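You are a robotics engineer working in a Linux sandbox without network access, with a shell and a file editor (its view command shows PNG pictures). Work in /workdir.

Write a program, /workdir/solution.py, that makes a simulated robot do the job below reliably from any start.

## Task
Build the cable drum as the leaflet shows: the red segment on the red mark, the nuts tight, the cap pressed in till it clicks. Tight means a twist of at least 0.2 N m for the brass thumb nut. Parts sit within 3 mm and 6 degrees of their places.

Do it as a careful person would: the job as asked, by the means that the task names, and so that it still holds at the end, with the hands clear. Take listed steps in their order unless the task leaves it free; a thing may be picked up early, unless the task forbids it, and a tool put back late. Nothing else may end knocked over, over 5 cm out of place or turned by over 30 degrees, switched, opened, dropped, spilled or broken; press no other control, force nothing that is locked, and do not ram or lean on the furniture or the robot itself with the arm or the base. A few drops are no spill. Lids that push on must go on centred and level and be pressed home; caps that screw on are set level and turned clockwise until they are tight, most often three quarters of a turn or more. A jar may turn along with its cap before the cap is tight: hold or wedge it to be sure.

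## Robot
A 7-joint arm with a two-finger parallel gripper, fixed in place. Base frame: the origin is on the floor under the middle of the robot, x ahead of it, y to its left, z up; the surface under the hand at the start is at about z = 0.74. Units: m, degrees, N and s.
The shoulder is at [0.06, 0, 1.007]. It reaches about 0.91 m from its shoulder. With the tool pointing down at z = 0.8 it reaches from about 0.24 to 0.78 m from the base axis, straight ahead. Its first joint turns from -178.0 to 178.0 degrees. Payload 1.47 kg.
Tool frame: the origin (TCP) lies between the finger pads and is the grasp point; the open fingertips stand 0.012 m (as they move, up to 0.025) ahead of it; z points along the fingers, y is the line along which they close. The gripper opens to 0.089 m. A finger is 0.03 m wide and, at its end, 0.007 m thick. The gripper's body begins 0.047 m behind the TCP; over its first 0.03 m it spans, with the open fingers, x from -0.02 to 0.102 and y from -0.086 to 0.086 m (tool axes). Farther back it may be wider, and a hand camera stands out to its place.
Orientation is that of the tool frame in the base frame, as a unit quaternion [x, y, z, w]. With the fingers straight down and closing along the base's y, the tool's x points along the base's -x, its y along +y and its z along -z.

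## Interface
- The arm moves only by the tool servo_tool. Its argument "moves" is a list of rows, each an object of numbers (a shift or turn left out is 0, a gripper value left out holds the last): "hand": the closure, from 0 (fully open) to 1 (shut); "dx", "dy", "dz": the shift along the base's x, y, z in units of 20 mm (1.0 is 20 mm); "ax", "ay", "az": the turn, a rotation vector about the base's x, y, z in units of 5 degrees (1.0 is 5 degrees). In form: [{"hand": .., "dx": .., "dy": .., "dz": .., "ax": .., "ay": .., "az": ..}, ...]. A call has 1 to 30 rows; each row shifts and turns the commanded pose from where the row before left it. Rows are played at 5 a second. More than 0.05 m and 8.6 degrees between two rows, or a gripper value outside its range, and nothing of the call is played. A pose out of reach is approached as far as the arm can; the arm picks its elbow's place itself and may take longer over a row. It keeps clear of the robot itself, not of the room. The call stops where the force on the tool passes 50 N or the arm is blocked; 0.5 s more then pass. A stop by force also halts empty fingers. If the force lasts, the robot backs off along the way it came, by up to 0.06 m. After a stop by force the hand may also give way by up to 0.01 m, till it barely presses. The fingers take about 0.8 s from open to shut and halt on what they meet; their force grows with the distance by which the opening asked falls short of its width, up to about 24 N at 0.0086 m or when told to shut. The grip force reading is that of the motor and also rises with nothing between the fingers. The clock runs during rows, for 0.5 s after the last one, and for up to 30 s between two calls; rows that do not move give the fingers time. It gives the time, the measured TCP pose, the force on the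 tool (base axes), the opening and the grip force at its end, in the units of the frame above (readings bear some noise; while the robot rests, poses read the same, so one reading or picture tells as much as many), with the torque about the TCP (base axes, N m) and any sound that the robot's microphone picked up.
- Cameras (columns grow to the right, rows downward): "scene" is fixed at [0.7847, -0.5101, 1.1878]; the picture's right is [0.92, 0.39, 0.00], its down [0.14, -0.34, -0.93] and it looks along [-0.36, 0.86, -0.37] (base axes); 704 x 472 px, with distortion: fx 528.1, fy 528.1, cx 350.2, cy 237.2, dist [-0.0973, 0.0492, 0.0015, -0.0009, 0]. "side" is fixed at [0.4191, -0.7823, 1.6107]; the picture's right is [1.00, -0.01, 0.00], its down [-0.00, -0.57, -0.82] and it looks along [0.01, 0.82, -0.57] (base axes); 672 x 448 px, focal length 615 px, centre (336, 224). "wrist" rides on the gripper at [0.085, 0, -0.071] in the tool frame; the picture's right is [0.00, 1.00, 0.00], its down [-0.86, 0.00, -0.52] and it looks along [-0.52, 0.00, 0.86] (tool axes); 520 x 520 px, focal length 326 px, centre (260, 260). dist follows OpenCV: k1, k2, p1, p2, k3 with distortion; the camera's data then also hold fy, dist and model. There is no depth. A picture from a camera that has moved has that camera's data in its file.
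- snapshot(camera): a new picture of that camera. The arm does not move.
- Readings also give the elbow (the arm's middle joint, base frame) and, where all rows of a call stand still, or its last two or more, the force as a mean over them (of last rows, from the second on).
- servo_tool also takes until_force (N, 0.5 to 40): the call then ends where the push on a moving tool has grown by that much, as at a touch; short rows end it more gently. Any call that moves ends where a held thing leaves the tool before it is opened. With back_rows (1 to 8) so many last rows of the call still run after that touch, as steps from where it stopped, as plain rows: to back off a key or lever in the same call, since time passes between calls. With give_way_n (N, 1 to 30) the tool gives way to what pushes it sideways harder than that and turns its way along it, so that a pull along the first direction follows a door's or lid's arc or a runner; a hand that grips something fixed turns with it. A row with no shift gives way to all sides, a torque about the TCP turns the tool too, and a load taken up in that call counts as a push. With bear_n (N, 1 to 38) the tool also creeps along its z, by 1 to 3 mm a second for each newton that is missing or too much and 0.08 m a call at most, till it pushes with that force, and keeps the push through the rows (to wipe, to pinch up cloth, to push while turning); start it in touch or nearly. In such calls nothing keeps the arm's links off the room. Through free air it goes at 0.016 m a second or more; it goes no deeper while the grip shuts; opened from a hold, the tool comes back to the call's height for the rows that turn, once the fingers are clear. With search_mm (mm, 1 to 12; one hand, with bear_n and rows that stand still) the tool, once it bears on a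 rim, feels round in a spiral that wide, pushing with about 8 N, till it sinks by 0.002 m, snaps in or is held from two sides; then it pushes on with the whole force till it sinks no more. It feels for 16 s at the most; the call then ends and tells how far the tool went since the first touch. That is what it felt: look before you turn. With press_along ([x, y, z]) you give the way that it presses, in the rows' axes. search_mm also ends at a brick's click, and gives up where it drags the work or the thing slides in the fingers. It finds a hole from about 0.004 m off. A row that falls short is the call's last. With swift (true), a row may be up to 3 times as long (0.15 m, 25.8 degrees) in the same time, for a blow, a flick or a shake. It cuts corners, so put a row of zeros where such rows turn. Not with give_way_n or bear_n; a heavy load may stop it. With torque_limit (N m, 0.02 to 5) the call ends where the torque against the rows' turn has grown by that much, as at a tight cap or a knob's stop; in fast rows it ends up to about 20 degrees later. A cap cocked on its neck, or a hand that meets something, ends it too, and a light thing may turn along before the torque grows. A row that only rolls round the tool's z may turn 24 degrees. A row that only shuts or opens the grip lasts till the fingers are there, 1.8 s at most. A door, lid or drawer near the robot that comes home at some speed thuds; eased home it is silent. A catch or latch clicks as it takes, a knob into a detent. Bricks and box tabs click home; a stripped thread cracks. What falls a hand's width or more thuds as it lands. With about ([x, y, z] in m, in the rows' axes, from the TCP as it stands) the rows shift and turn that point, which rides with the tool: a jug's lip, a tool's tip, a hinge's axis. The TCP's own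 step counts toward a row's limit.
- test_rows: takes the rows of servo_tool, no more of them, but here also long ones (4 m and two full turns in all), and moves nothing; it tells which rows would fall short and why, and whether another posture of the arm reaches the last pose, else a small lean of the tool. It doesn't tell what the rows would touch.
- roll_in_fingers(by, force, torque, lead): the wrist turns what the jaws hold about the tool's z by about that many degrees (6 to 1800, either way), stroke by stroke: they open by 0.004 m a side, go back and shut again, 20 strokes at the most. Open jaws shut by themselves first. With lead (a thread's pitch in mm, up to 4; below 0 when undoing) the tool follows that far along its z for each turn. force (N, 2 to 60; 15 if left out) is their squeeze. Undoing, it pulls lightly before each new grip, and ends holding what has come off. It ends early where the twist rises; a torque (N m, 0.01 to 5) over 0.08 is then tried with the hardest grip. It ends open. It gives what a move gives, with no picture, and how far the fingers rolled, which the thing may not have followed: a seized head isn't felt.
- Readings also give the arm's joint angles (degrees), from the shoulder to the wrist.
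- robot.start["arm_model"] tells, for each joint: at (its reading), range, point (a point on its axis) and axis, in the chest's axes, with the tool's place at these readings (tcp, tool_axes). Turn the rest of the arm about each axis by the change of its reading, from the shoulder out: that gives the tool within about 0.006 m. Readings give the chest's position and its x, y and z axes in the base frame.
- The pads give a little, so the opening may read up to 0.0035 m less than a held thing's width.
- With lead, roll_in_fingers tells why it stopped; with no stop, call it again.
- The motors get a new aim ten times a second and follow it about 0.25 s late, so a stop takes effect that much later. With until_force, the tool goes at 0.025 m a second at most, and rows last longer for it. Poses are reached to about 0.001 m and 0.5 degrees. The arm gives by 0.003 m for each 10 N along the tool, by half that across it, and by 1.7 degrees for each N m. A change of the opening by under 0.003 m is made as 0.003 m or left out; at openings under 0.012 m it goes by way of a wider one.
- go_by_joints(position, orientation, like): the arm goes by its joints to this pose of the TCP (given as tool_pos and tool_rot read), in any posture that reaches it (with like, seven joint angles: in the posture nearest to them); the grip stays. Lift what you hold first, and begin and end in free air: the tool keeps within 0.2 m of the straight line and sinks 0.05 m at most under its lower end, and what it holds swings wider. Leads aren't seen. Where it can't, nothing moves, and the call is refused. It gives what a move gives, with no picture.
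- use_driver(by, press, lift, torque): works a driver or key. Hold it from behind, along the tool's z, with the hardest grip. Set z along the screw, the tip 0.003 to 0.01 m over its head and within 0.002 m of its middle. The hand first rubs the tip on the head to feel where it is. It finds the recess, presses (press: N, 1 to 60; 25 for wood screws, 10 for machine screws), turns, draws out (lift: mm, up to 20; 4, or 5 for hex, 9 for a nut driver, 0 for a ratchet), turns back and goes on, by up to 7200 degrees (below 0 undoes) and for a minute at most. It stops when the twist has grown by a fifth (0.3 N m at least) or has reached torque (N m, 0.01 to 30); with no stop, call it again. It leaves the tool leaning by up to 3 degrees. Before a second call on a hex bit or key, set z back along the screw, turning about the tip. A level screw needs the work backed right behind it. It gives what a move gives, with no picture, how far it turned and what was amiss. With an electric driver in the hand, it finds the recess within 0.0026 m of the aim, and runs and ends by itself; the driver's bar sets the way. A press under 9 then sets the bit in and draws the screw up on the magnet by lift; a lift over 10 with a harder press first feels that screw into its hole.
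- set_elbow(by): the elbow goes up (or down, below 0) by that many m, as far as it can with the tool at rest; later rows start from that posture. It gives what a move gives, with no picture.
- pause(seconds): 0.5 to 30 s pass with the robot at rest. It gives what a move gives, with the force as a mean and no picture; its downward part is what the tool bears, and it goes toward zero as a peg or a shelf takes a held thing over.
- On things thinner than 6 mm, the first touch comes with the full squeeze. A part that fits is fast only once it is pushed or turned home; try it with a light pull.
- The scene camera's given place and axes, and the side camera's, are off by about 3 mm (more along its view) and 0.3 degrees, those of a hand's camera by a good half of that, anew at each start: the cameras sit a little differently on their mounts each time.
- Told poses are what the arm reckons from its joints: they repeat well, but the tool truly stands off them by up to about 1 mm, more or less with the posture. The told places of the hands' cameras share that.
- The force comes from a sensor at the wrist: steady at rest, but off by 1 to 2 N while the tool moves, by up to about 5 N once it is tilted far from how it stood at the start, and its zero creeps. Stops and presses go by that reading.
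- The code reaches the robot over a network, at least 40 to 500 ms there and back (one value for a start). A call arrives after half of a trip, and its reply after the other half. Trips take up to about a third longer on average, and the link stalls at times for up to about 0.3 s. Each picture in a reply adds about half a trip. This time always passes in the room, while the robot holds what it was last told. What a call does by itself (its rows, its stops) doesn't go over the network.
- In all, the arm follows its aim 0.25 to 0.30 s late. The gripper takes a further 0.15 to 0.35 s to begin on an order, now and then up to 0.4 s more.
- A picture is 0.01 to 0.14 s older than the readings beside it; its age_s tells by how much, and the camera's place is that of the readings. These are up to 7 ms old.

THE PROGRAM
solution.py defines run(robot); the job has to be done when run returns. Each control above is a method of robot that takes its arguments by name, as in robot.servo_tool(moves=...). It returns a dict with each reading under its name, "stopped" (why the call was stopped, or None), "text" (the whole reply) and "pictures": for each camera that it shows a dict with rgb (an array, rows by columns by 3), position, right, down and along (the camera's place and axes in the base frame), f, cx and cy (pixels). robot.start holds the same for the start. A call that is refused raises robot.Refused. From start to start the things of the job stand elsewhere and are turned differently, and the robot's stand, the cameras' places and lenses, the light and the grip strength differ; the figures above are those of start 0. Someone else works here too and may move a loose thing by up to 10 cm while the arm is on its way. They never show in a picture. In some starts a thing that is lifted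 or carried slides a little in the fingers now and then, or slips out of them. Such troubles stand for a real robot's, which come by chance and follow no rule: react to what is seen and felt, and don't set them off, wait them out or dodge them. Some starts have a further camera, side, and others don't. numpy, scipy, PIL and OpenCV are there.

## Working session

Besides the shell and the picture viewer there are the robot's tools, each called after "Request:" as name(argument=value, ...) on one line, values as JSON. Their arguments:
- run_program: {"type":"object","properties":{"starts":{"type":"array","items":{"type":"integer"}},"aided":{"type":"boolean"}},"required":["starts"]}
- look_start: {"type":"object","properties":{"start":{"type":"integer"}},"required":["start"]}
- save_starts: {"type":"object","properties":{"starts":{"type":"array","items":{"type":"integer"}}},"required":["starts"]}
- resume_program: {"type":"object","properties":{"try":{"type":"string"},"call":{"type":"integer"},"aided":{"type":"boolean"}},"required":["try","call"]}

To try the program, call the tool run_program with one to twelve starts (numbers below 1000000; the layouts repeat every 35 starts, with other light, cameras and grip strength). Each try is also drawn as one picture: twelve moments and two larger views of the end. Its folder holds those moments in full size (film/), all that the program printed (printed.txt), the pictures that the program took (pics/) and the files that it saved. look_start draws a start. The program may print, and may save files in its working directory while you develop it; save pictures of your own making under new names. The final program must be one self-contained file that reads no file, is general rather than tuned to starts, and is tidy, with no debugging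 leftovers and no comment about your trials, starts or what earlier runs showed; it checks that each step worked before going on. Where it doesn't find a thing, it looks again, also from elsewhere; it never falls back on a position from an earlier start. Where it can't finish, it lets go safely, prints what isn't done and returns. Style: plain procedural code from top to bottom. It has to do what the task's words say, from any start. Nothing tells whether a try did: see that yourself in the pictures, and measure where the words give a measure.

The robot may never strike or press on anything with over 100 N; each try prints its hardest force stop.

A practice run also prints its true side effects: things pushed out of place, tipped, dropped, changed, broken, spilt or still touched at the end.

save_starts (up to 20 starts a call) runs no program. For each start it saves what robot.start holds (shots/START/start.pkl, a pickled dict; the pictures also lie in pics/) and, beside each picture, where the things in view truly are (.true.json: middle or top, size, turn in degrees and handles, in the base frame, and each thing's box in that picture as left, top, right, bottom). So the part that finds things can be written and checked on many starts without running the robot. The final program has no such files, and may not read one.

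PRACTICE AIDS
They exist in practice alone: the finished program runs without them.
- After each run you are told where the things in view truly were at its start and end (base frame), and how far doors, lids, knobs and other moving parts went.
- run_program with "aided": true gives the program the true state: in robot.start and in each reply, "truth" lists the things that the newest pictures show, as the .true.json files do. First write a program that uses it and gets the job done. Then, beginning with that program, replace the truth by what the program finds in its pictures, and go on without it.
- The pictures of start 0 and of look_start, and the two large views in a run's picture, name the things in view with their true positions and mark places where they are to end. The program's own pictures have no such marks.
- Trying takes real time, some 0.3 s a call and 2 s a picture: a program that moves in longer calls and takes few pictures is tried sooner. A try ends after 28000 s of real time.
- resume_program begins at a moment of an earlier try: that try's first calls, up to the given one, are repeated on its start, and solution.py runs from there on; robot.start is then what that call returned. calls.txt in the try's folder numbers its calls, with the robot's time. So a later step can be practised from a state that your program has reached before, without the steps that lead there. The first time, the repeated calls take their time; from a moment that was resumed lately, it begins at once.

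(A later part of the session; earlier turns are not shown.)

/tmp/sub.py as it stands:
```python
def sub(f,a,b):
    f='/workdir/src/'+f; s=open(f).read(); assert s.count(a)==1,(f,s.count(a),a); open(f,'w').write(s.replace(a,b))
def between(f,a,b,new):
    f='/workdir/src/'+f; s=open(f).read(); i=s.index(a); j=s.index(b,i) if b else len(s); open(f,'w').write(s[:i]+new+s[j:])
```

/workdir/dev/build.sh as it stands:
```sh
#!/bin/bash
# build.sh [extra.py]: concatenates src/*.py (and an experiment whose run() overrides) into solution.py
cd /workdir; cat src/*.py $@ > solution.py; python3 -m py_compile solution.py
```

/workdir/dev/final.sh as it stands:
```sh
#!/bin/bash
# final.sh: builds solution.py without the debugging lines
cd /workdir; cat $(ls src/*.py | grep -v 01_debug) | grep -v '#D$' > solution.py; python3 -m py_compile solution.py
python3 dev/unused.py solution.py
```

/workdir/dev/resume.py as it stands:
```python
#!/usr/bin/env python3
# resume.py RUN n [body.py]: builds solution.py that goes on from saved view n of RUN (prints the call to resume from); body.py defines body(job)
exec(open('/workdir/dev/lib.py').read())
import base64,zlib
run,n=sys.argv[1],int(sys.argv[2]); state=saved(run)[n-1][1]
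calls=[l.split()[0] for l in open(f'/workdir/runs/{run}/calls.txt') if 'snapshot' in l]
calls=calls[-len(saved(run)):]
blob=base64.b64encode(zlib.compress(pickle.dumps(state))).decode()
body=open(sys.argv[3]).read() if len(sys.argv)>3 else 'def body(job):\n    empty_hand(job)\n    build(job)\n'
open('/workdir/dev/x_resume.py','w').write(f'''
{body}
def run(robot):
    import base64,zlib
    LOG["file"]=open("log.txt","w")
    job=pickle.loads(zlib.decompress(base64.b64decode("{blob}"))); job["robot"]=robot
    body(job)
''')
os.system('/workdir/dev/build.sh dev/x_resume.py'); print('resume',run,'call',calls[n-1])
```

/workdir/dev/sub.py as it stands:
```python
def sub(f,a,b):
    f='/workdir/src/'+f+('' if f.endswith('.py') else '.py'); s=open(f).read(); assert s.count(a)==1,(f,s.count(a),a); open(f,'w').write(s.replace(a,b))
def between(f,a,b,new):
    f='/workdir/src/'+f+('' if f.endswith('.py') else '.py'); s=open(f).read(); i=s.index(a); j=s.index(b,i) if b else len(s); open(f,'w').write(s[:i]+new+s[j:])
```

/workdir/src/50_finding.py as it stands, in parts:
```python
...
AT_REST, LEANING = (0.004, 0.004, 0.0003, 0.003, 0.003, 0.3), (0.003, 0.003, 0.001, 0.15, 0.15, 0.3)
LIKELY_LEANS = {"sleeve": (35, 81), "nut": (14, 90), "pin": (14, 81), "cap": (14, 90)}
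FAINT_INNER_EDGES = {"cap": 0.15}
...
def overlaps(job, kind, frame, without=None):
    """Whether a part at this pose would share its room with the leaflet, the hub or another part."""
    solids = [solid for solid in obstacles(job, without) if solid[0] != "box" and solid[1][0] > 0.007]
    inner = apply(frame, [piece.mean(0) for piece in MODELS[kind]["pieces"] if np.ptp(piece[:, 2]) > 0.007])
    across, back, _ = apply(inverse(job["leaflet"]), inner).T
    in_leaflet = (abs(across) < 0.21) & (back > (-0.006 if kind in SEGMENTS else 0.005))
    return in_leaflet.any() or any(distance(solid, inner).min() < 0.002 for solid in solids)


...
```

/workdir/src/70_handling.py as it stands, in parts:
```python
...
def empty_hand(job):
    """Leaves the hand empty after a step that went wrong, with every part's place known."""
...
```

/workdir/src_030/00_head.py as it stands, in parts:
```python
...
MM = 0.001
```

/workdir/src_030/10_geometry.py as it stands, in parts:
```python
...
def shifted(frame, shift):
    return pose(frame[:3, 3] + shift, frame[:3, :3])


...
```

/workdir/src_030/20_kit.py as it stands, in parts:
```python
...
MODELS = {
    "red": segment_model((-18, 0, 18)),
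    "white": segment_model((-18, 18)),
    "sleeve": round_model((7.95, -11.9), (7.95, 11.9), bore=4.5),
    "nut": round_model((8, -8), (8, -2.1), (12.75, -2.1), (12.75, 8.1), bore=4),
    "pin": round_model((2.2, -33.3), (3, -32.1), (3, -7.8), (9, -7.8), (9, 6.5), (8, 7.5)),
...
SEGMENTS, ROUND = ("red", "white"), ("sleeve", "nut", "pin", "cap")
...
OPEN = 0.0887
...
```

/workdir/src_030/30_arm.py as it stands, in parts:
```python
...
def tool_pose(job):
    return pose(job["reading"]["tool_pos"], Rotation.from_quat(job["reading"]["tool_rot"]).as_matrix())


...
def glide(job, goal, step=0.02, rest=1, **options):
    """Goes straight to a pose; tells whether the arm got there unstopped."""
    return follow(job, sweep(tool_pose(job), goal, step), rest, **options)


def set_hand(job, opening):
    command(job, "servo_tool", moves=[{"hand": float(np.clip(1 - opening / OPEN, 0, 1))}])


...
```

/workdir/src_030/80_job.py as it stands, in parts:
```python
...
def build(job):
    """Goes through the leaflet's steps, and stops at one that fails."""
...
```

```bash
cd /workdir; python3 - <<'EOF'
import glob,re
for f in sorted(glob.glob('/workdir/runs/*/log.txt')):
    L=open(f).read().split('\n'); kind=None; tg=None; stop=None
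    for l in L:
        if ' STEP' in l: kind=l.split()[2]
        if ' gripped' in l: tg=float(l.split()[0])
        if 'left the tool' in l: stop=l
        if 'DROPPED' in l: print(f[14:-8],kind,tg and float(l.split()[0])-tg,l.split('DROPPED')[1][:40],(stop or '').split('{')[-1][:70])
EOF
```

```text
009_start0 cheek 3.0  [251.2 0.7 149.7] tilt 180 yaw -15 'stopped': 'row 5: the held thing left the tool', 'stopped in row 5': 
015_start3 white 5.0  [-110.8 -23.6 149.8] tilt 180 yaw 116 'stopped': 'row 15: the held thing left the tool', 'heard': 'thud'}
016_start13 sleeve 3.0  [-343.3 -201.2 128.2] tilt 160 yaw 83 'stopped': 'row 4: the held thing left the tool'}
016_start3 pin 2.0  [157.4 -58.8 65.1] tilt 180 yaw -14 'stopped': 'row 1: the held thing left the tool'}
017_start18 sleeve 4.0  [-74.2 -138.5 124.5] tilt 159 yaw 100 'stopped': 'row 9: the held thing left the tool', 'heard': 'thud'}
017_start27 white 4.0  [-178.0 52.6 125.5] tilt 180 yaw 167 'stopped': 'row 5: the held thing left the tool'}
021_start18 white 2.0  [-264.9 -46.3 72.7] tilt 179 yaw 126 'stopped': 'row 1: the held thing left the tool'}
021_start19 nut 9.0  [-274.8 -120.2 80.4] tilt 140 yaw 123 'stopped': 'row 8: the held thing left the tool'}
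021_start8 white 1.0  [-307.8 61.2 67.5] tilt 173 yaw 41 'stopped': 'row 4: the held thing left the tool'}
021_start8 white 2.0  [-188.9 52.0 68.4] tilt 180 yaw 178 'stopped': 'row 4: the held thing left the tool'}
021_start8 nut 1.0  [-14.0 -60.5 106.7] tilt 180 yaw 135 'stopped': 'row 4: the held thing left the tool'}
021_start8 nut 2.0  [-11.7 -59.1 129.4] tilt 179 yaw 135 'stopped': 'row 4: the held thing left the tool', 'stops so far': '4, 
021_start8 nut 1.0  [-13.8 -59.9 129.5] tilt 180 yaw 150 'stopped': 'row 4: the held thing left the tool', 'stops so far': '4, 
021_start8 nut 2.0  [-14.0 -60.0 129.3] tilt 180 yaw 135 'stopped': 'row 4: the held thing left the tool', 'stops so far': '4, 
021_start8 nut 1.0  [-13.8 -60.9 129.2] tilt 180 yaw 135 'stopped': 'row 4: the held thing left the tool', 'stops so far': '4, 
021_start8 nut 1.0  [-14.9 -60.8 130.8] tilt 180 yaw 135 'stopped': 'row 4: the held thing left the tool', 'stops so far': '4, 
021_start8 nut 1.0  [-13.3 -61.0 128.4] tilt 180 yaw 135 'stopped': 'row 4: the held thing left the tool', 'stops so far': '4, 
021_start8 nut 2.0  [-15.3 -61.4 129.7] tilt 180 yaw 135 'stopped': 'row 4: the held thing left the tool', 'stops so far': '4, 
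022_start43 white 3.0  [-171.4 52.8 124.2] tilt 179 yaw 162 'stopped': 'row 6: the held thing left the tool', 'heard': 'thud'}
022_start43 white 4.0  [-147.5 -56.0 85.1] tilt 180 yaw 138 'stopped': 'row 8: the held thing left the tool'}
022_start49 sleeve 3.0  [-142.2 -134.5 80.5] tilt 164 yaw 67 'stopped': 'row 8: the held thing left the tool'}
022_start49 nut 3.0  [-225.1 -77.0 91.5] tilt 180 yaw 50 'stopped': 'row 6: the held thing left the tool'}
022_start49 pin 1.0  [332.4 -135.2 93.8] tilt 170 yaw 135 'stopped': 'row 4: the held thing left the tool'}
022_start49 pin 1.0  [331.9 -134.8 93.7] tilt 170 yaw 120 'stopped': 'row 4: the held thing left the tool'}
022_start61 white 1.0  [-190.5 -108.4 69.4] tilt 180 yaw 1 'stopped': 'row 4: the held thing left the tool'}
022_start61 white 4.0  [-306.5 8.7 149.4] tilt 173 yaw 84 'stopped': 'row 5: the held thing left the tool'}
022_start61 nut 2.0  [-252.8 -10.1 66.2] tilt 180 yaw 30 'stopped': 'row 4: the held thing left the tool'}
022_start63 cheek 6.0  [-0.1 0.6 124.8] tilt 180 yaw 120 'stopped': 'row 4: the held thing left the tool'}
022_start64 white 5.0  [-225.9 -54.2 85.4] tilt 180 yaw 135 'stopped': 'row 8: the held thing left the tool'}
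022_start66 white 3.0  [-177.4 52.8 124.6] tilt 180 yaw 12 'stopped': 'row 5: the held thing left the tool'}
022_start66 white 2.0  [-189.5 48.3 67.5] tilt 180 yaw 1 'stopped': 'row 1: the held thing left the tool'}
022_start66 nut 4.0  [33.0 -70.5 149.9] tilt 180 yaw -25 'stopped': 'row 9: the held thing left the tool', 'heard': 'thud'}
022_start66 pin 11.0  [-198.5 -11.7 74.1] tilt 120 yaw 5 'stopped': 'row 17: the held thing left the tool', 'heard': 'thud'}
022_start66 cap 1.0  [260.7 -139.1 73.2] tilt 180 yaw 135 'stopped': 'row 4: the held thing left the tool'}
023_start71 white 5.0  [-153.6 -9.9 124.7] tilt 147 yaw 114 'stopped': 'row 13: the held thing left the tool'}
023_start71 nut 4.0  [167.9 -116.5 102.3] tilt 180 yaw -15 'stopped': 'row 4: the held thing left the tool'}
023_start72 white 4.0  [-314.1 96.5 100.4] tilt 161 yaw 101 'stopped': 'row 9: the held thing left the tool'}
023_start72 sleeve 3.0  [-133.4 -107.7 149.9] tilt 170 yaw -180 'stopped': 'row 8: the held thing left the tool', 'heard': 'thud'}
023_start72 sleeve 2.0  [-209.2 -130.1 69.3] tilt 140 yaw 178 'stopped': 'row 4: the held thing left the tool'}
023_start72 nut 4.0  [-107.8 -22.4 109.9] tilt 179 yaw 176 'stopped': 'row 10: the held thing left the tool'}
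023_start74 cheek 4.0  [166.2 -1.2 148.9] tilt 180 yaw 135 'stopped': 'row 8: the held thing left the tool', 'heard': 'thud'}
023_start81 white 4.0  [-137.6 48.1 149.6] tilt 180 yaw 23 'stopped': 'row 9: the held thing left the tool', 'heard': 'thud'}
024_start94 white 2.0  [-253.5 -62.8 71.1] tilt 180 yaw 87 'stopped': 'row 1: the held thing left the tool'}
024_start98 white 4.0  [-320.8 -112.5 150.2] tilt 180 yaw 102 'stopped': 'row 9: the held thing left the tool', 'heard': 'thud'}
024_start98 pin 5.0  [-165.2 -57.1 150.5] tilt 158 yaw 96 'stopped': 'row 7: the held thing left the tool', 'heard': 'thud'}
026_start136144 white 1.0  [-318.0 -27.7 68.1] tilt 179 yaw 177 'stopped': 'row 4: the held thing left the tool'}
026_start136144 nut 3.0  [17.5 -108.7 103.1] tilt 180 yaw 84 'stopped': 'row 5: the held thing left the tool'}
028_start106 red 3.0  [-129.5 -47.6 124.3] tilt 179 yaw -178 'stopped': 'row 6: the held thing left the tool'}
028_start106 white 3.0  [-373.7 -66.6 98.9] tilt 172 yaw 158 'stopped': 'row 5: the held thing left the tool'}
028_start106 sleeve 4.0  [-145.8 7.1 100.7] tilt 173 yaw 78 'stopped': 'row 8: the held thing left the tool'}
028_start123 white 1.0  [-401.9 -5.2 62.5] tilt 179 yaw 179 'stopped': 'row 4: the held thing left the tool'}
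028_start123 white 6.0  [-169.3 -69.3 150.0] tilt 180 yaw 10 'stopped': 'row 6: the held thing left the tool'}
028_start124 white 3.0  [-348.9 -142.9 71.8] tilt 176 yaw -154 'stopped': 'row 7: the held thing left the tool', 'heard': 'thud'}
028_start126 white 3.0  [-296.4 -24.6 148.9] tilt 174 yaw 5 'stopped': 'row 7: the held thing left the tool'}
028_start126 nut 4.0  [147.1 -113.8 51.0] tilt 160 yaw 77 'stopped': 'row 10: the held thing left the tool'}
028_start135 white 8.0  [-258.1 -27.9 82.3] tilt 149 yaw 133 'stopped': 'row 9: the held thing left the tool'}
028_start139 sleeve 18.0  [77.6 -6.2 101.8] tilt 109 yaw 165 'stopped': 'row 6: the held thing left the tool'}
029_start124 red 2.0  [-189.9 -29.1 68.8] tilt 180 yaw 2 'stopped': 'row 4: the held thing left the tool'}
029_start148 nut 6.0  [210.6 -79.9 138.5] tilt 180 yaw -16 'stopped': 'row 4: the held thing left the tool'}
029_start194 white 4.0  [-311.1 70.8 150.2] tilt 174 yaw -16 'stopped': 'row 8: the held thing left the tool'}
030_start123 sleeve 4.0  [-229.6 -114.6 74.4] tilt 170 yaw 45 'stopped': 'row 6: the held thing left the tool'}
030_start123 nut 5.0  [-139.9 -0.8 109.7] tilt 180 yaw 57 'stopped': 'row 10: the held thing left the tool'}
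030_start123 pin 5.0  [330.9 -80.2 148.9] tilt 180 yaw 120 'stopped': 'row 4: the held thing left the tool'}
030_start228 red 4.0  [-103.7 -53.5 125.8] tilt 180 yaw -179 'stopped': 'row 7: the held thing left the tool', 'heard': 'thud'}
030_start228 white 4.0  [-340.2 -6.0 150.1] tilt 173 yaw 19 'stopped': 'row 8: the held thing left the tool', 'heard': 'thud'}
```

```bash
cd /workdir && python3 - <<'EOF'
exec(open('/workdir/dev/sub.py').read())
sub('50_finding','''[piece.mean(0) for piece in MODELS[kind]["pieces"] if np.ptp(piece[:, 2]) > 0.007])''','''MODELS[kind]["pieces"].mean(1) if kind in SEGMENTS else np.zeros((1, 3)))''')
EOF
cat > dev/b_drops.py <<'EOF'
DROPS=%s
_lower_in=lower_in
def lower_in(job,seat,target,view):
    todo=DROPS.get(job["held"]["kind"])
    if not todo: return _lower_in(job,seat,target,view)
    u,v,z=todo.pop(0); log("PRACTICE DROP",u,v,z)
    glide(job,shifted(tool_pose(job),Z*z*MM),0.004,until_force=5); glide(job,shifted(tool_pose(job),job["kit"][:3,:3]@[u,v,0]*MM))
    set_hand(job,job["reading"]["opening"]+0.012); job["slipped"]=True
    return False
def body(job):
    empty_hand(job)
    for _ in range(3):
        job["amiss"]=[]; build(job); print(job["amiss"])
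        if not job["amiss"]: break
EOF
python3 - <<'EOF'
s=open('/workdir/dev/b_drops.py').read()
open('/tmp/b1.py','w').write(s%'{"nut":[(30,5,15),(0,0,-6)],"pin":[(40,30,20),(0,0,-8)],"cap":[(8,-16,10),(-18,3,15),(0,0,-4)]}')
EOF
grep -n "STEP\|inspect" runs/030_start169/log.txt | tail -12; python3 dev/r.py 030 169
```

```text
131:524 STEP cheek 54
132:535  inspect cheek [68, 69] 0.88 [255.0 -0.5 13.5] tilt 0 yaw -0 moved [-0.3 -0.4 0.5] TRUTH [0.3 0.4 -3.4] tilt 0 vs 0
140:567 STEP nut 55
141:580  inspect nut [73, 74] 0.67 [8.7 -153.0 8.3] tilt 0 yaw 45 moved [-0.1 -0.1 0.2] 
163:705 STEP nut 57
164:720  inspect nut [78, 79] 0.62 [196.6 -155.1 8.2] tilt 0 yaw 45 moved [-0.1 0.2 -0.2] 
186:844 STEP nut 59
187:858  inspect nut [83, 84] 0.66 [140.7 -152.9 8.4] tilt 0 yaw 45 moved [0.4 0.1 0.2] 
209:979 STEP pin 61
211:1004  inspect pin [90, 91] 0.73 [334.6 -138.4 35.8] tilt 0 yaw 45 moved [-0.1 -0.0 -0.1] 
219:1034 STEP cap 64
220:1046  inspect cap [95, 96] 0.67 [294.6 -131.2 15.3] tilt 0 yaw 45 moved [-0.0 0.1 0.1] 
== 169 The nut is tight at 0.28 N m.
The nut is tight at 0.25 N m.
The nut is tight at 0.25 N m.
 t 1086
6:white 313 plan None
6:white 313 aside plan (13.28, 'w24 t15 c11.6 g25 tip[-32. 0. 0.]', '[-240.0 -59.0 12.0] tilt 0 yaw 165')
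6:white 313 aside plan (16.0, 'w24 t25 c11.1 g27 tip[-32. 0. 0.]', '[-240.0 -59.0 23.2] tilt 30 yaw 125')
6:white 334 grip 44 0.19 [0.4 1.0 0.2 | -0.0 -0.0 0.0] TRUTH [-2.5 -2.7 10.8] tilt 18 vs 0
6:white 334 slid 44 0.45 [-3.0 0.5 10.8 | -0.0 -0.2 1.1] TRUTH [0.5 -3.2 0.1] tilt 18 vs 0
6:white 336 slid 45 0.59 [-0.4 0.6 2.1 | -0.0 -3.6 1.5] TRUTH [1.9 -3.9 -1.9] tilt 18 vs 4
6:white 338 grip 46 0.6 [-0.4 -0.3 -0.2 | 0.0 0.1 0.0] TRUTH [1.6 -4.0 -1.9] tilt 18 vs 0
6:white 354 inspect white [47, 48] 0.77 [-241.2 -60.1 13.3] tilt 0 yaw 165 moved [-1.7 -0.5 -1.6] 
9:sleeve 521 lowered [-0.0 0.0 -1.2 | 0.2 0.2 0.0] [0.1, -0.5, 2.9]
```

```bash
cd /workdir; python3 dev/resume.py 030_start169 83 /tmp/b1.py
```

```text
resume 030_start169 call 382
```

Request:
resume_program(try="030_start169", call=382, aided=true)

```text
start 169: the program ran to its end; ended at 1779 s after 426 calls; force stops 0; side effects: none; picture: runs/032_start169/film.png
truly, at the start (base frame, m): red rim segment middle [0.39, 0.468, 0.765], turned -43.0 degrees; white rim segment middle [0.3, 0.558, 0.765], turned -48.0 degrees; white rim segment middle [0.447, 0.524, 0.765], turned -47.0 degrees; white rim segment middle [0.427, 0.64, 0.758], turned -45.0 degrees; white rim segment middle [0.334, 0.411, 0.765], turned -44.0 degrees; white rim segment middle [0.243, 0.502, 0.765], turned -46.0 degrees; top drum cheek middle [0.723, 0.171, 0.771], turned -45.0 degrees; spacer sleeve middle [0.296, 0.381, 0.766], turned 55.0 degrees; spacer sleeve middle [0.25, 0.551, 0.766], turned 133.0 degrees; spacer sleeve middle [0.361, 0.269, 0.748], turned 135.0 degrees; anchor pin middle [0.682, 0.017, 0.776], turned -45.0 degrees; brass thumb nut middle [0.441, 0.237, 0.761], turned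 -64.0 degrees; brass thumb nut middle [0.534, 0.143, 0.761], turned 167.0 degrees; brass thumb nut middle [0.572, 0.102, 0.761], turned 52.0 degrees; shaft cap middle [0.658, 0.05, 0.763], turned 133.0 degrees; drum parts board middle [0.521, 0.33, 0.76], turned -45.0 degrees
truly, at the end (base frame, m): red rim segment middle [0.487, 0.296, 0.799], turned -45.0 degrees; white rim segment middle [0.618, 0.331, 0.799], turned 75.0 degrees; white rim segment middle [0.597, 0.407, 0.799], turned 135.0 degrees; white rim segment middle [0.467, 0.372, 0.799], turned -105.0 degrees; white rim segment middle [0.522, 0.427, 0.799], turned -165.0 degrees; white rim segment middle [0.563, 0.276, 0.799], turned 15.0 degrees; top drum cheek middle [0.543, 0.352, 0.822], turned -45.0 degrees; spacer sleeve middle [0.49, 0.337, 0.8], turned 89.0 degrees; spacer sleeve middle [0.581, 0.313, 0.8], turned 103.0 degrees; spacer sleeve middle [0.556, 0.404, 0.8], turned -106.0 degrees; anchor pin middle [0.484, 0.293, 0.811], turned 1.0 degrees; brass thumb nut middle [0.49, 0.337, 0.824], turned -73.0 degrees; brass thumb nut middle [0.556, 0.404, 0.824], turned 165.0 degrees; brass thumb nut middle [0.581, 0.313, 0.824], turned 44.0 degrees; shaft cap middle [0.542, 0.352, 0.844], turned -48.0 degrees; drum hub middle [0.542, 0.352, 0.798], turned -45.0 degrees
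The brass thumb nut slipped out of the fingers and is searched for.
The brass thumb nut slipped out of the fingers and is searched for.
The nut is tight at 0.28 N m.
The anchor pin slipped out of the fingers and is searched for.
The anchor pin slipped out of the fingers and is searched for.
The shaft cap slipped out of the fingers and is searched for.
The shaft cap slipped out of the fingers and is searched for.
The shaft cap slipped out of the fingers and is searched for.
[]
```

```bash
cd /workdir && grep -v "  call \|seed" runs/032_start169/log.txt | cut -c1-170
```

```text
0 STEP nut 2
864  inspect nut [1, 2, 3] 0.66 [140.7 -153.1 8.3] tilt 0 yaw 45 moved [0.2 -0.0 0.1] 
864  plan (0.04, 'w25 t0 c0.0 g16', '[-27.0 46.8 94.0] tilt 180 yaw 165')
869  last look 4 0.77 [0.0 0.2 0.8 | 0.0 0.0 -0.0] 
875  gripped 0.0255 [0.3 -0.2 0.2 | 0.2 0.2 -0.3] [0.0, -0.2, 0.0]
880  lifted [140.6 -153.0 9.1] tilt 0 yaw -30 to [140.2 -79.6 55.6] tilt 0 yaw -30
884   grip 5 0.7 [0.2 0.2 0.2 | -0.0 -0.1 0.0] 
884 PRACTICE DROP 30 5 15
888  DROPPED [2.8 51.7 131.4] tilt 180 yaw -15
900   found nut 0.77 [3.9 51.8 71.7] tilt 0 yaw 45 
912  inspect nut [8, 9] 0.67 [3.8 52.0 71.6] tilt 0 yaw 45 moved [0.0 0.2 -0.1] 
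912  plan (0.46, 'w25 t0 c0.0 g16', '[-27.0 46.8 94.0] tilt 180 yaw 165')
918  last look 10 0.77 [0.2 -0.1 -0.0 | 0.0 0.0 0.0] 
924  gripped 0.0255 [-0.0 -0.2 -0.3 | 0.1 -0.3 -0.3] [0.3, -0.1, -0.1]
925  lifted [4.0 52.0 71.6] tilt 0 yaw 45 to [3.7 52.7 106.6] tilt 0 yaw 45
927   grip 11 0.72 [0.1 -0.0 0.2 | 0.0 -0.1 -0.0] 
927 PRACTICE DROP 0 0 -6
932  DROPPED [-26.1 46.6 110.3] tilt 180 yaw 60
942   found nut 0.72 [-26.5 46.8 79.6] tilt 1 yaw 45 
956  inspect nut [14, 15] 0.62 [-27.0 46.9 78.4] tilt 2 yaw 45 moved [-0.2 0.5 -1.2] 
956  plan (0.14, 'w25 t0 c0.0 g16', '[-27.0 46.8 94.0] tilt 180 yaw 165')
963  last look 16 0.77 [0.1 -0.1 0.0 | -0.0 0.0 0.0] 
970  gripped 0.0255 [0.2 0.2 0.1 | -0.2 -0.2 -0.1] [-0.3, -1.4, 0.3]
972  lifted [-26.9 46.9 78.4] tilt 2 yaw 30 to [-27.7 47.6 114.3] tilt 2 yaw 30
974   grip 17 0.75 [0.6 -0.0 0.7 | 0.0 0.1 -0.0] 
978   lowered [-0.2 0.3 6.8 | 0.0 0.1 -0.0] [0.3, -0.1, 0.4]
1078   twist 0.28 23.7
1083   seated [18] 0.75 [-0.7 0.3 -0.0 | -0.0 -0.0 -0.0] 
1083 STEP pin 16
1096 anchor [0.2 0.2 63.8] tilt 0 yaw -0 [0.2 0.2 -7.7]
1107  inspect pin [21, 22] 0.74 [334.7 -138.4 35.8] tilt 0 yaw 45 moved [-0.0 -0.1 -0.1] 
1107  plan (0.45, 'w18 t0 c0.4 g16', '[0.1 -82.9 92.6] tilt 180 yaw 135')
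1119  last look 23 0.69 [0.1 -0.1 0.4 | -0.0 -0.0 -0.0] 
1126  gripped 0.0176 [0.2 0.3 -0.5 | -0.4 0.1 -0.1] [0.5, 0.1, -0.1]
1130  lifted [334.8 -138.4 36.2] tilt 0 yaw 135 to [334.5 -80.6 83.3] tilt 0 yaw 135
1134   grip 24 0.39 [-0.1 0.1 0.0 | -0.0 -0.1 -0.0] 
1134 PRACTICE DROP 40 30 20
1140  DROPPED [40.3 -52.2 143.8] tilt 180 yaw 135
1151   found pin 0.75 [40.3 -51.8 97.0] tilt 0 yaw 45 
1160 anchor [0.4 0.3 63.8] tilt 0 yaw -0 [0.4 0.3 -7.7]
1172  inspect pin [29, 30] 0.69 [40.8 -52.0 97.1] tilt 0 yaw 45 moved [0.3 -0.4 0.2] 
1172  plan (0.38, 'w18 t0 c0.1 g16', '[0.2 -82.8 94.6] tilt 180 yaw -15')
1178  last look 31 0.64 [0.1 -0.0 0.2 | -0.0 0.0 -0.0] 
1183  gripped 0.0179 [-0.2 -0.0 0.1 | 0.2 0.3 -0.1] [0.6, 0.1, 0.2]
1185  lifted [40.9 -51.9 97.4] tilt 0 yaw -0 to [41.2 -52.0 132.6] tilt 0 yaw -0
1187   grip 32 0.38 [0.0 -0.0 0.4 | -0.0 -0.1 -0.0] 
1187 PRACTICE DROP 0 0 -8
1192  DROPPED [0.4 -82.4 111.4] tilt 180 yaw 0
1206   found pin 0.61 [0.3 -83.3 71.1] tilt 180 yaw 45 TRUTH [0.1 0.1 -26.4] tilt 0 vs 180
1215 anchor [0.3 0.0 63.8] tilt 0 yaw -0 [0.3 0.0 -7.7]
1223  inspect pin [37, 38] 0.62 [0.8 -83.3 71.1] tilt 180 yaw 45 moved [0.4 -0.3 -0.0] TRUTH [-0.3 0.4 -26.4] tilt 0 vs 180
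1223  plan None
1223  aside plan (3.72, 'w18 t110 c0.6 g16', '[-168.0 -71.0 10.3] tilt 105 yaw 5')
1241  last look 39 0.24 [-0.0 0.1 -0.9 | 0.0 0.0 0.0] TRUTH [-0.3 0.4 -26.4] tilt 0 vs 180
1251 anchor [0.3 0.2 63.7] tilt 0 yaw 0 [0.4 0.2 -7.8]
1262  inspect pin [42, 43, 44] 0.57 [0.8 -83.5 71.0] tilt 180 yaw 45 moved [-0.2 -0.1 -0.2] TRUTH [-0.1 0.5 -26.2] tilt 0 vs 180
1262  plan None
1262  aside plan (3.73, 'w18 t110 c0.6 g16', '[-168.0 -71.0 10.3] tilt 105 yaw 5')
1281  last look 45 0.21 [0.0 0.1 -0.7 | -0.0 0.0 0.0] TRUTH [-0.1 0.6 -26.2] tilt 0 vs 180
1291 anchor [0.2 0.1 63.6] tilt 0 yaw -0 [0.2 0.1 -7.9]
1304  inspect pin [48, 49, 50] 0.59 [0.8 -83.2 70.8] tilt 180 yaw 45 moved [0.2 0.2 -0.1] TRUTH [-0.3 0.4 -26.1] tilt 0 vs 180
1304  plan None
1304  aside plan (3.78, 'w18 t-150 c1.4 g16', '[-168.0 -71.0 11.0] tilt 120 yaw -75')
1324  last look 51 0.41 [-0.3 0.4 -0.1 | -0.0 -0.0 0.0] TRUTH [-0.3 0.4 -26.1] tilt 0 vs 180
1329  gripped 0.0171 [-0.0 -0.3 -0.1 | -0.1 0.1 -0.4] [0.2, 0.3, 0.3]
1331  lifted [0.3 -83.2 70.7] tilt 180 yaw -60 to [0.3 -83.6 105.8] tilt 180 yaw -60
1335   grip 52 0.23 [-0.0 0.1 0.1 | 0.0 -0.1 0.0] TRUTH [-12.5 -1.2 22.4] tilt 60 vs 120
1351 anchor [0.1 0.2 63.7] tilt 0 yaw -0 [0.0 0.2 -7.8]
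1364  inspect pin [55, 56, 57] 0.5 [-170.6 -66.8 9.0] tilt 90 yaw -168 moved [1.5 4.6 -2.7] 
1364  plan (4.24, 'w18 t70 c0.3 g16', '[21.7 -82.9 91.4] tilt 110 yaw 180')
1376  last look 58 0.55 [-0.2 -0.0 0.4 | -0.0 0.0 -0.1] 
1382  gripped 0.0176 [0.1 0.1 -0.3 | 0.0 0.1 0.4] [0.2, -0.1, -0.4]
1383  lifted [-170.7 -67.0 9.4] tilt 90 yaw 99 to [-171.2 -67.0 44.2] tilt 90 yaw 99
1388   grip 59 0.63 [-0.2 -0.1 -0.3 | -0.0 -0.1 -0.0] 
1393   lowered [-0.2 -0.6 -2.1 | -0.1 0.1 0.0] [-0.4, -0.3, 0.7]
1396   seated [60] 0.75 [-0.1 -0.2 0.0 | 0.0 -0.0 0.0] 
1396 STEP cap 76
1413  inspect cap [61, 62] 0.69 [294.7 -131.3 15.2] tilt 0 yaw 45 moved [-0.1 -0.0 0.0] 
1413  plan (0.7, 'w32 t0 c0.5 g16', '[-0.0 -0.0 117.2] tilt 180 yaw 165')
1418  last look 63 0.75 [-0.1 -0.1 0.6 | 0.0 0.0 0.0] 
1425  gripped 0.0308 [-0.1 0.3 -0.4 | 0.0 -0.4 0.2] [0.6, 0.4, -0.2]
1429  lifted [294.7 -131.4 15.8] tilt 0 yaw -30 to [293.6 -79.2 62.2] tilt 0 yaw -30
1434   grip 64 0.62 [0.2 -0.1 -0.8 | -0.0 -0.2 -0.0] 
1434 PRACTICE DROP 8 -16 10
1438  DROPPED [8.2 -15.8 142.5] tilt 180 yaw -15
1450   found cap 0.75 [18.3 -57.7 68.5] tilt 180 yaw 45 
1460  inspect cap [67, 68] 0.73 [18.1 -57.6 68.6] tilt 180 yaw 45 moved [-0.0 0.2 0.0] 
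1460  plan None
1460  aside plan (4.83, 'w32 t130 c0.9 g16', '[156.0 -71.0 16.3] tilt 100 yaw -55')
1470  last look 69 0.63 [0.1 0.0 -0.3 | 0.0 0.0 0.0] 
1476  gripped 0.0319 [-0.4 0.4 0.9 | -0.2 -0.0 0.1] [-0.5, -0.2, 0.6]
1478  lifted [18.1 -57.5 68.2] tilt 180 yaw -165 to [17.6 -57.9 103.2] tilt 180 yaw -165
1483   grip 70 0.47 [-0.2 -0.3 0.2 | 0.0 -0.0 -0.0] 
1498  inspect cap [71, 72] 0.52 [158.9 -78.7 18.2] tilt 70 yaw -170 moved [-2.4 -8.2 2.0] 
1498  plan None
1498  aside plan (1.54, 'w32 t50 c0.0 g16', '[-168.0 -71.0 18.5] tilt 24 yaw 145')
1521  last look 73 0.74 [-0.1 -0.0 -0.6 | -0.0 0.0 -0.0] 
1527  gripped 0.0316 [-0.0 0.2 -0.5 | 0.0 0.1 -0.1] [0.4, -0.4, -0.6]
1529  lifted [158.9 -78.7 17.6] tilt 70 yaw 103 to [159.2 -78.9 52.9] tilt 70 yaw 103
1534   grip 74 0.62 [-0.1 -0.0 0.2 | -0.0 -0.0 -0.0] 
1549  inspect cap [75, 76] 0.64 [-161.2 -74.7 15.3] tilt 0 yaw 45 moved [1.8 -7.5 -3.7] 
1549  plan (0.7, 'w32 t0 c0.5 g16', '[-0.0 -0.0 117.2] tilt 180 yaw 165')
1556  last look 77 0.74 [-0.1 0.3 0.7 | -0.0 -0.0 0.0] 
1563  gripped 0.0308 [-0.0 0.7 0.1 | -0.3 -0.1 -0.1] [0.4, 0.3, -0.2]
1564  lifted [-161.4 -74.5 16.0] tilt 0 yaw 15 to [-161.2 -74.5 51.2] tilt 0 yaw 15
1568   grip 78 0.58 [0.4 0.1 -0.6 | -0.0 -0.3 0.0] 
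1568 PRACTICE DROP -18 3 15
1573  DROPPED [-18.1 2.6 147.0] tilt 180 yaw 15
1584   found cap 0.81 [-56.5 12.7 68.6] tilt 180 yaw 45 
1597  inspect cap [81, 82] 0.75 [-56.6 12.7 68.3] tilt 180 yaw 45 moved [-0.1 0.1 -0.3] 
1597  plan None
1597  aside plan (4.49, 'w32 t-130 c0.9 g16', '[-168.0 -71.0 16.4] tilt 100 yaw -55')
1607  last look 83 0.84 [-0.0 -0.1 0.2 | -0.0 -0.0 -0.0] 
1612  gripped 0.0319 [-0.1 0.2 0.2 | 0.2 0.3 -0.0] [1.1, -0.4, -0.5]
1614  lifted [-56.6 12.7 68.6] tilt 180 yaw -165 to [-56.9 12.6 104.1] tilt 180 yaw -165
1619   grip 84 0.67 [-0.1 -0.3 0.0 | -0.0 -0.0 -0.0] 
1634  inspect cap [85, 86] 0.55 [-173.8 -63.9 17.0] tilt 70 yaw 8 moved [1.1 9.3 -0.1] 
1634  plan None
1634  aside plan (1.49, 'w32 t-50 c0.0 g16', '[-168.0 -71.0 17.1] tilt 12 yaw 145')
1651  last look 87 0.48 [-0.1 -0.0 -0.1 | 0.0 -0.0 -0.2] 
1657  gripped 0.0316 [0.3 0.1 -0.4 | -0.1 0.1 0.3] [0.2, 0.5, 0.4]
1659  lifted [-173.8 -64.0 16.9] tilt 70 yaw 98 to [-173.4 -64.7 51.8] tilt 70 yaw 98
1662   grip 88 0.52 [0.0 -0.1 -0.3 | 0.0 0.2 -0.0] 
1678  inspect cap [89, 90] 0.64 [-172.9 -68.2 15.2] tilt 0 yaw 45 moved [-1.4 4.5 -2.8] 
1678  plan (0.7, 'w32 t0 c0.5 g16', '[-0.0 -0.0 117.2] tilt 180 yaw 165')
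1688  last look 91 0.71 [0.4 -0.1 0.7 | -0.0 -0.0 -0.0] 
1694  gripped 0.0308 [0.2 0.4 -0.9 | 0.0 0.4 -0.3] [0.5, 0.2, -0.2]
1695  lifted [-172.6 -68.0 15.9] tilt 0 yaw 180 to [-172.9 -67.9 50.7] tilt 0 yaw 180
1699   grip 92 0.6 [0.4 -0.1 -0.2 | -0.0 -0.1 -0.0] 
1699 PRACTICE DROP 0 0 -4
1703  DROPPED [0.7 0.0 128.7] tilt 180 yaw -180
1715   found cap 0.56 [0.3 -0.3 95.7] tilt 22 yaw 88 TRUTH [0.8 -0.9 0.6] tilt 0 vs 22
1728  inspect cap [95, 96] 0.66 [0.1 -0.3 96.2] tilt 22 yaw 87 moved [-0.1 0.1 0.6] TRUTH [0.8 -1.1 0.0] tilt 0 vs 22
1728  plan (1.15, 'w32 t0 c0.5 g16', '[-0.0 -0.0 117.2] tilt 180 yaw 165')
1733  last look 97 0.67 [0.1 -0.1 -1.1 | -0.0 -0.0 0.0] TRUTH [0.8 -1.1 0.0] tilt 0 vs 22
1739  gripped 0.0311 [0.3 0.2 -0.8 | 0.2 0.2 0.1] [0.0, 0.0, 0.3]
1741  lifted [0.3 -0.3 95.2] tilt 22 yaw -3 to [-0.2 -0.2 130.4] tilt 22 yaw -3
1743   grip 98 0.39 [0.6 0.2 0.5 | 0.0 0.0 0.0] TRUTH [0.1 -0.2 -1.0] tilt 22 vs 0
1747   lowered [-1.0 0.4 4.8 | 0.5 0.4 0.0] [0.4, 2.0, -1.1]
1748   grip 99 0.37 [0.2 0.1 -0.1 | 0.0 -0.1 0.0] TRUTH [-0.4 -0.4 -1.9] tilt 21 vs 0
1752   lowered [0.2 -0.1 7.8 | 0.3 0.2 0.0] [-0.3, -0.2, -0.2]
1755   lowered [-1.4 0.6 4.1 | 0.3 0.2 0.0] [0.2, 0.0, 0.1]
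1758   lowered [1.3 -0.1 8.7 | 0.1 -0.1 0.0] [-0.3, -0.2, -0.3]
1759   grip 100 0.36 [0.3 -0.0 0.0 | -0.0 -0.1 -0.0] TRUTH [0.2 -0.4 -1.6] tilt 21 vs 0
1763   lowered [-1.1 0.6 3.8 | -0.4 -0.2 -0.0] [0.3, -0.1, 0.5]
1779   seated [101] 0.67 [-0.9 1.1 0.2 | 0.0 0.0 0.0] 
```

```bash
cd /workdir && python3 - <<'EOF'
exec(open('/workdir/dev/sub.py').read())
sub('50_finding','"cap": (14, 90)}','"cap": (26, 90)}')
EOF
cat > dev/x_slips.py <<'EOF'

# practice harness: lets parts go at random points of the carry
_command=command; SLIP={"part":None,"rows":None,"rng":None,"p":0.4}
def command(job,name,**a):
    if SLIP["rng"] is None: SLIP["rng"]=np.random.default_rng(int(job["robot"].start["pictures"]["wrist"]["rgb"].sum()))
    if job["held"] is not SLIP["part"]:
        SLIP["part"]=job["held"]; SLIP["rows"]=int(SLIP["rng"].integers(3,24)) if job["held"] and job["held"].get("drops",0)<2 and SLIP["rng"].random()<SLIP["p"] else None
    if SLIP["rows"] is not None and name=="servo_tool":
        if "until_force" in a or job["slipped"]: SLIP["rows"]=None
        elif SLIP["rows"]<len(a["moves"]):
            k=max(SLIP["rows"]-2,0); moves=[dict(m) for m in a["moves"][:k+4]]; moves[k]["hand"]=float(1-(job["reading"]["opening"]+0.008)/OPEN)
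            SLIP["rows"]=None; job["held"]["drops"]=job["held"].get("drops",0)+1; log("PRACTICE SLIP")
            reply=_command(job,name,moves=moves); reply["stopped"]="left the tool"; job["slipped"]=True
            return reply
        else: SLIP["rows"]-=len(a["moves"])
    return _command(job,name,**a)
_print=print
def print(*w,**k):
    if "slipped out" not in str(w[0]): _print(*w,**k)
EOF
dev/build.sh dev/x_slips.py; cat dev/r.py
```

```text
#!/usr/bin/env python3
# r.py NNN [start ...]: the notable lines of the logs of a run
import sys,glob,re,os
for d in sorted(glob.glob(f'/workdir/runs/{sys.argv[1]}_start*'),key=lambda d:int(d.split('start')[-1])):
    s=d.split('start')[-1]
    if sys.argv[2:] and s not in sys.argv[2:]: continue
    L=open(d+'/log.txt').read().split('\n'); pr=open(d+'/printed.txt').read().strip() if os.path.exists(d+'/printed.txt') else ''
    print('==',s,pr[-300:] if 'Traceback' in pr else pr[:90],'t',L[-2].split()[0]); step=''; k=0; seen=set(); out=[]
    for l in L:
        w=l.split()
        if len(w)<2: continue
        if w[1]=='STEP': k+=1; step=f'{k}:{w[2]}'; seen=set(); continue
        if w[1] in('seed',): continue
        again=w[1] in seen and w[1] in('inspect','lowered'); seen.add(w[1])
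        if (again or ('TRUTH' in l and w[1] in('inspect','grip') and 'cheek' not in step and max(abs(float(x)) for x in l.split('TRUTH [')[1].split(']')[0].split())>3.5) or w[1] in('gone','DROPPED','slid','travel','carry','blocked','aside') or 'plan None' in l or (w[1]=='found' and k) or ('thud' in l or 'crack' in l)
            or (w[1]=='call' and 'stopped' in l and 'touch' not in l and 'torque grew' not in l) or w[1]=='drum' or (w[1]=='twist' and float(w[2])<.22)):
            out.append(step+' '+re.sub(r'np.float64|\s+',' ',l)[:190])
    n=int(os.environ.get('N',14)); print('\n'.join(out[:n]+([f'... {len(out)-n} more'] if len(out)>n else [])))
```

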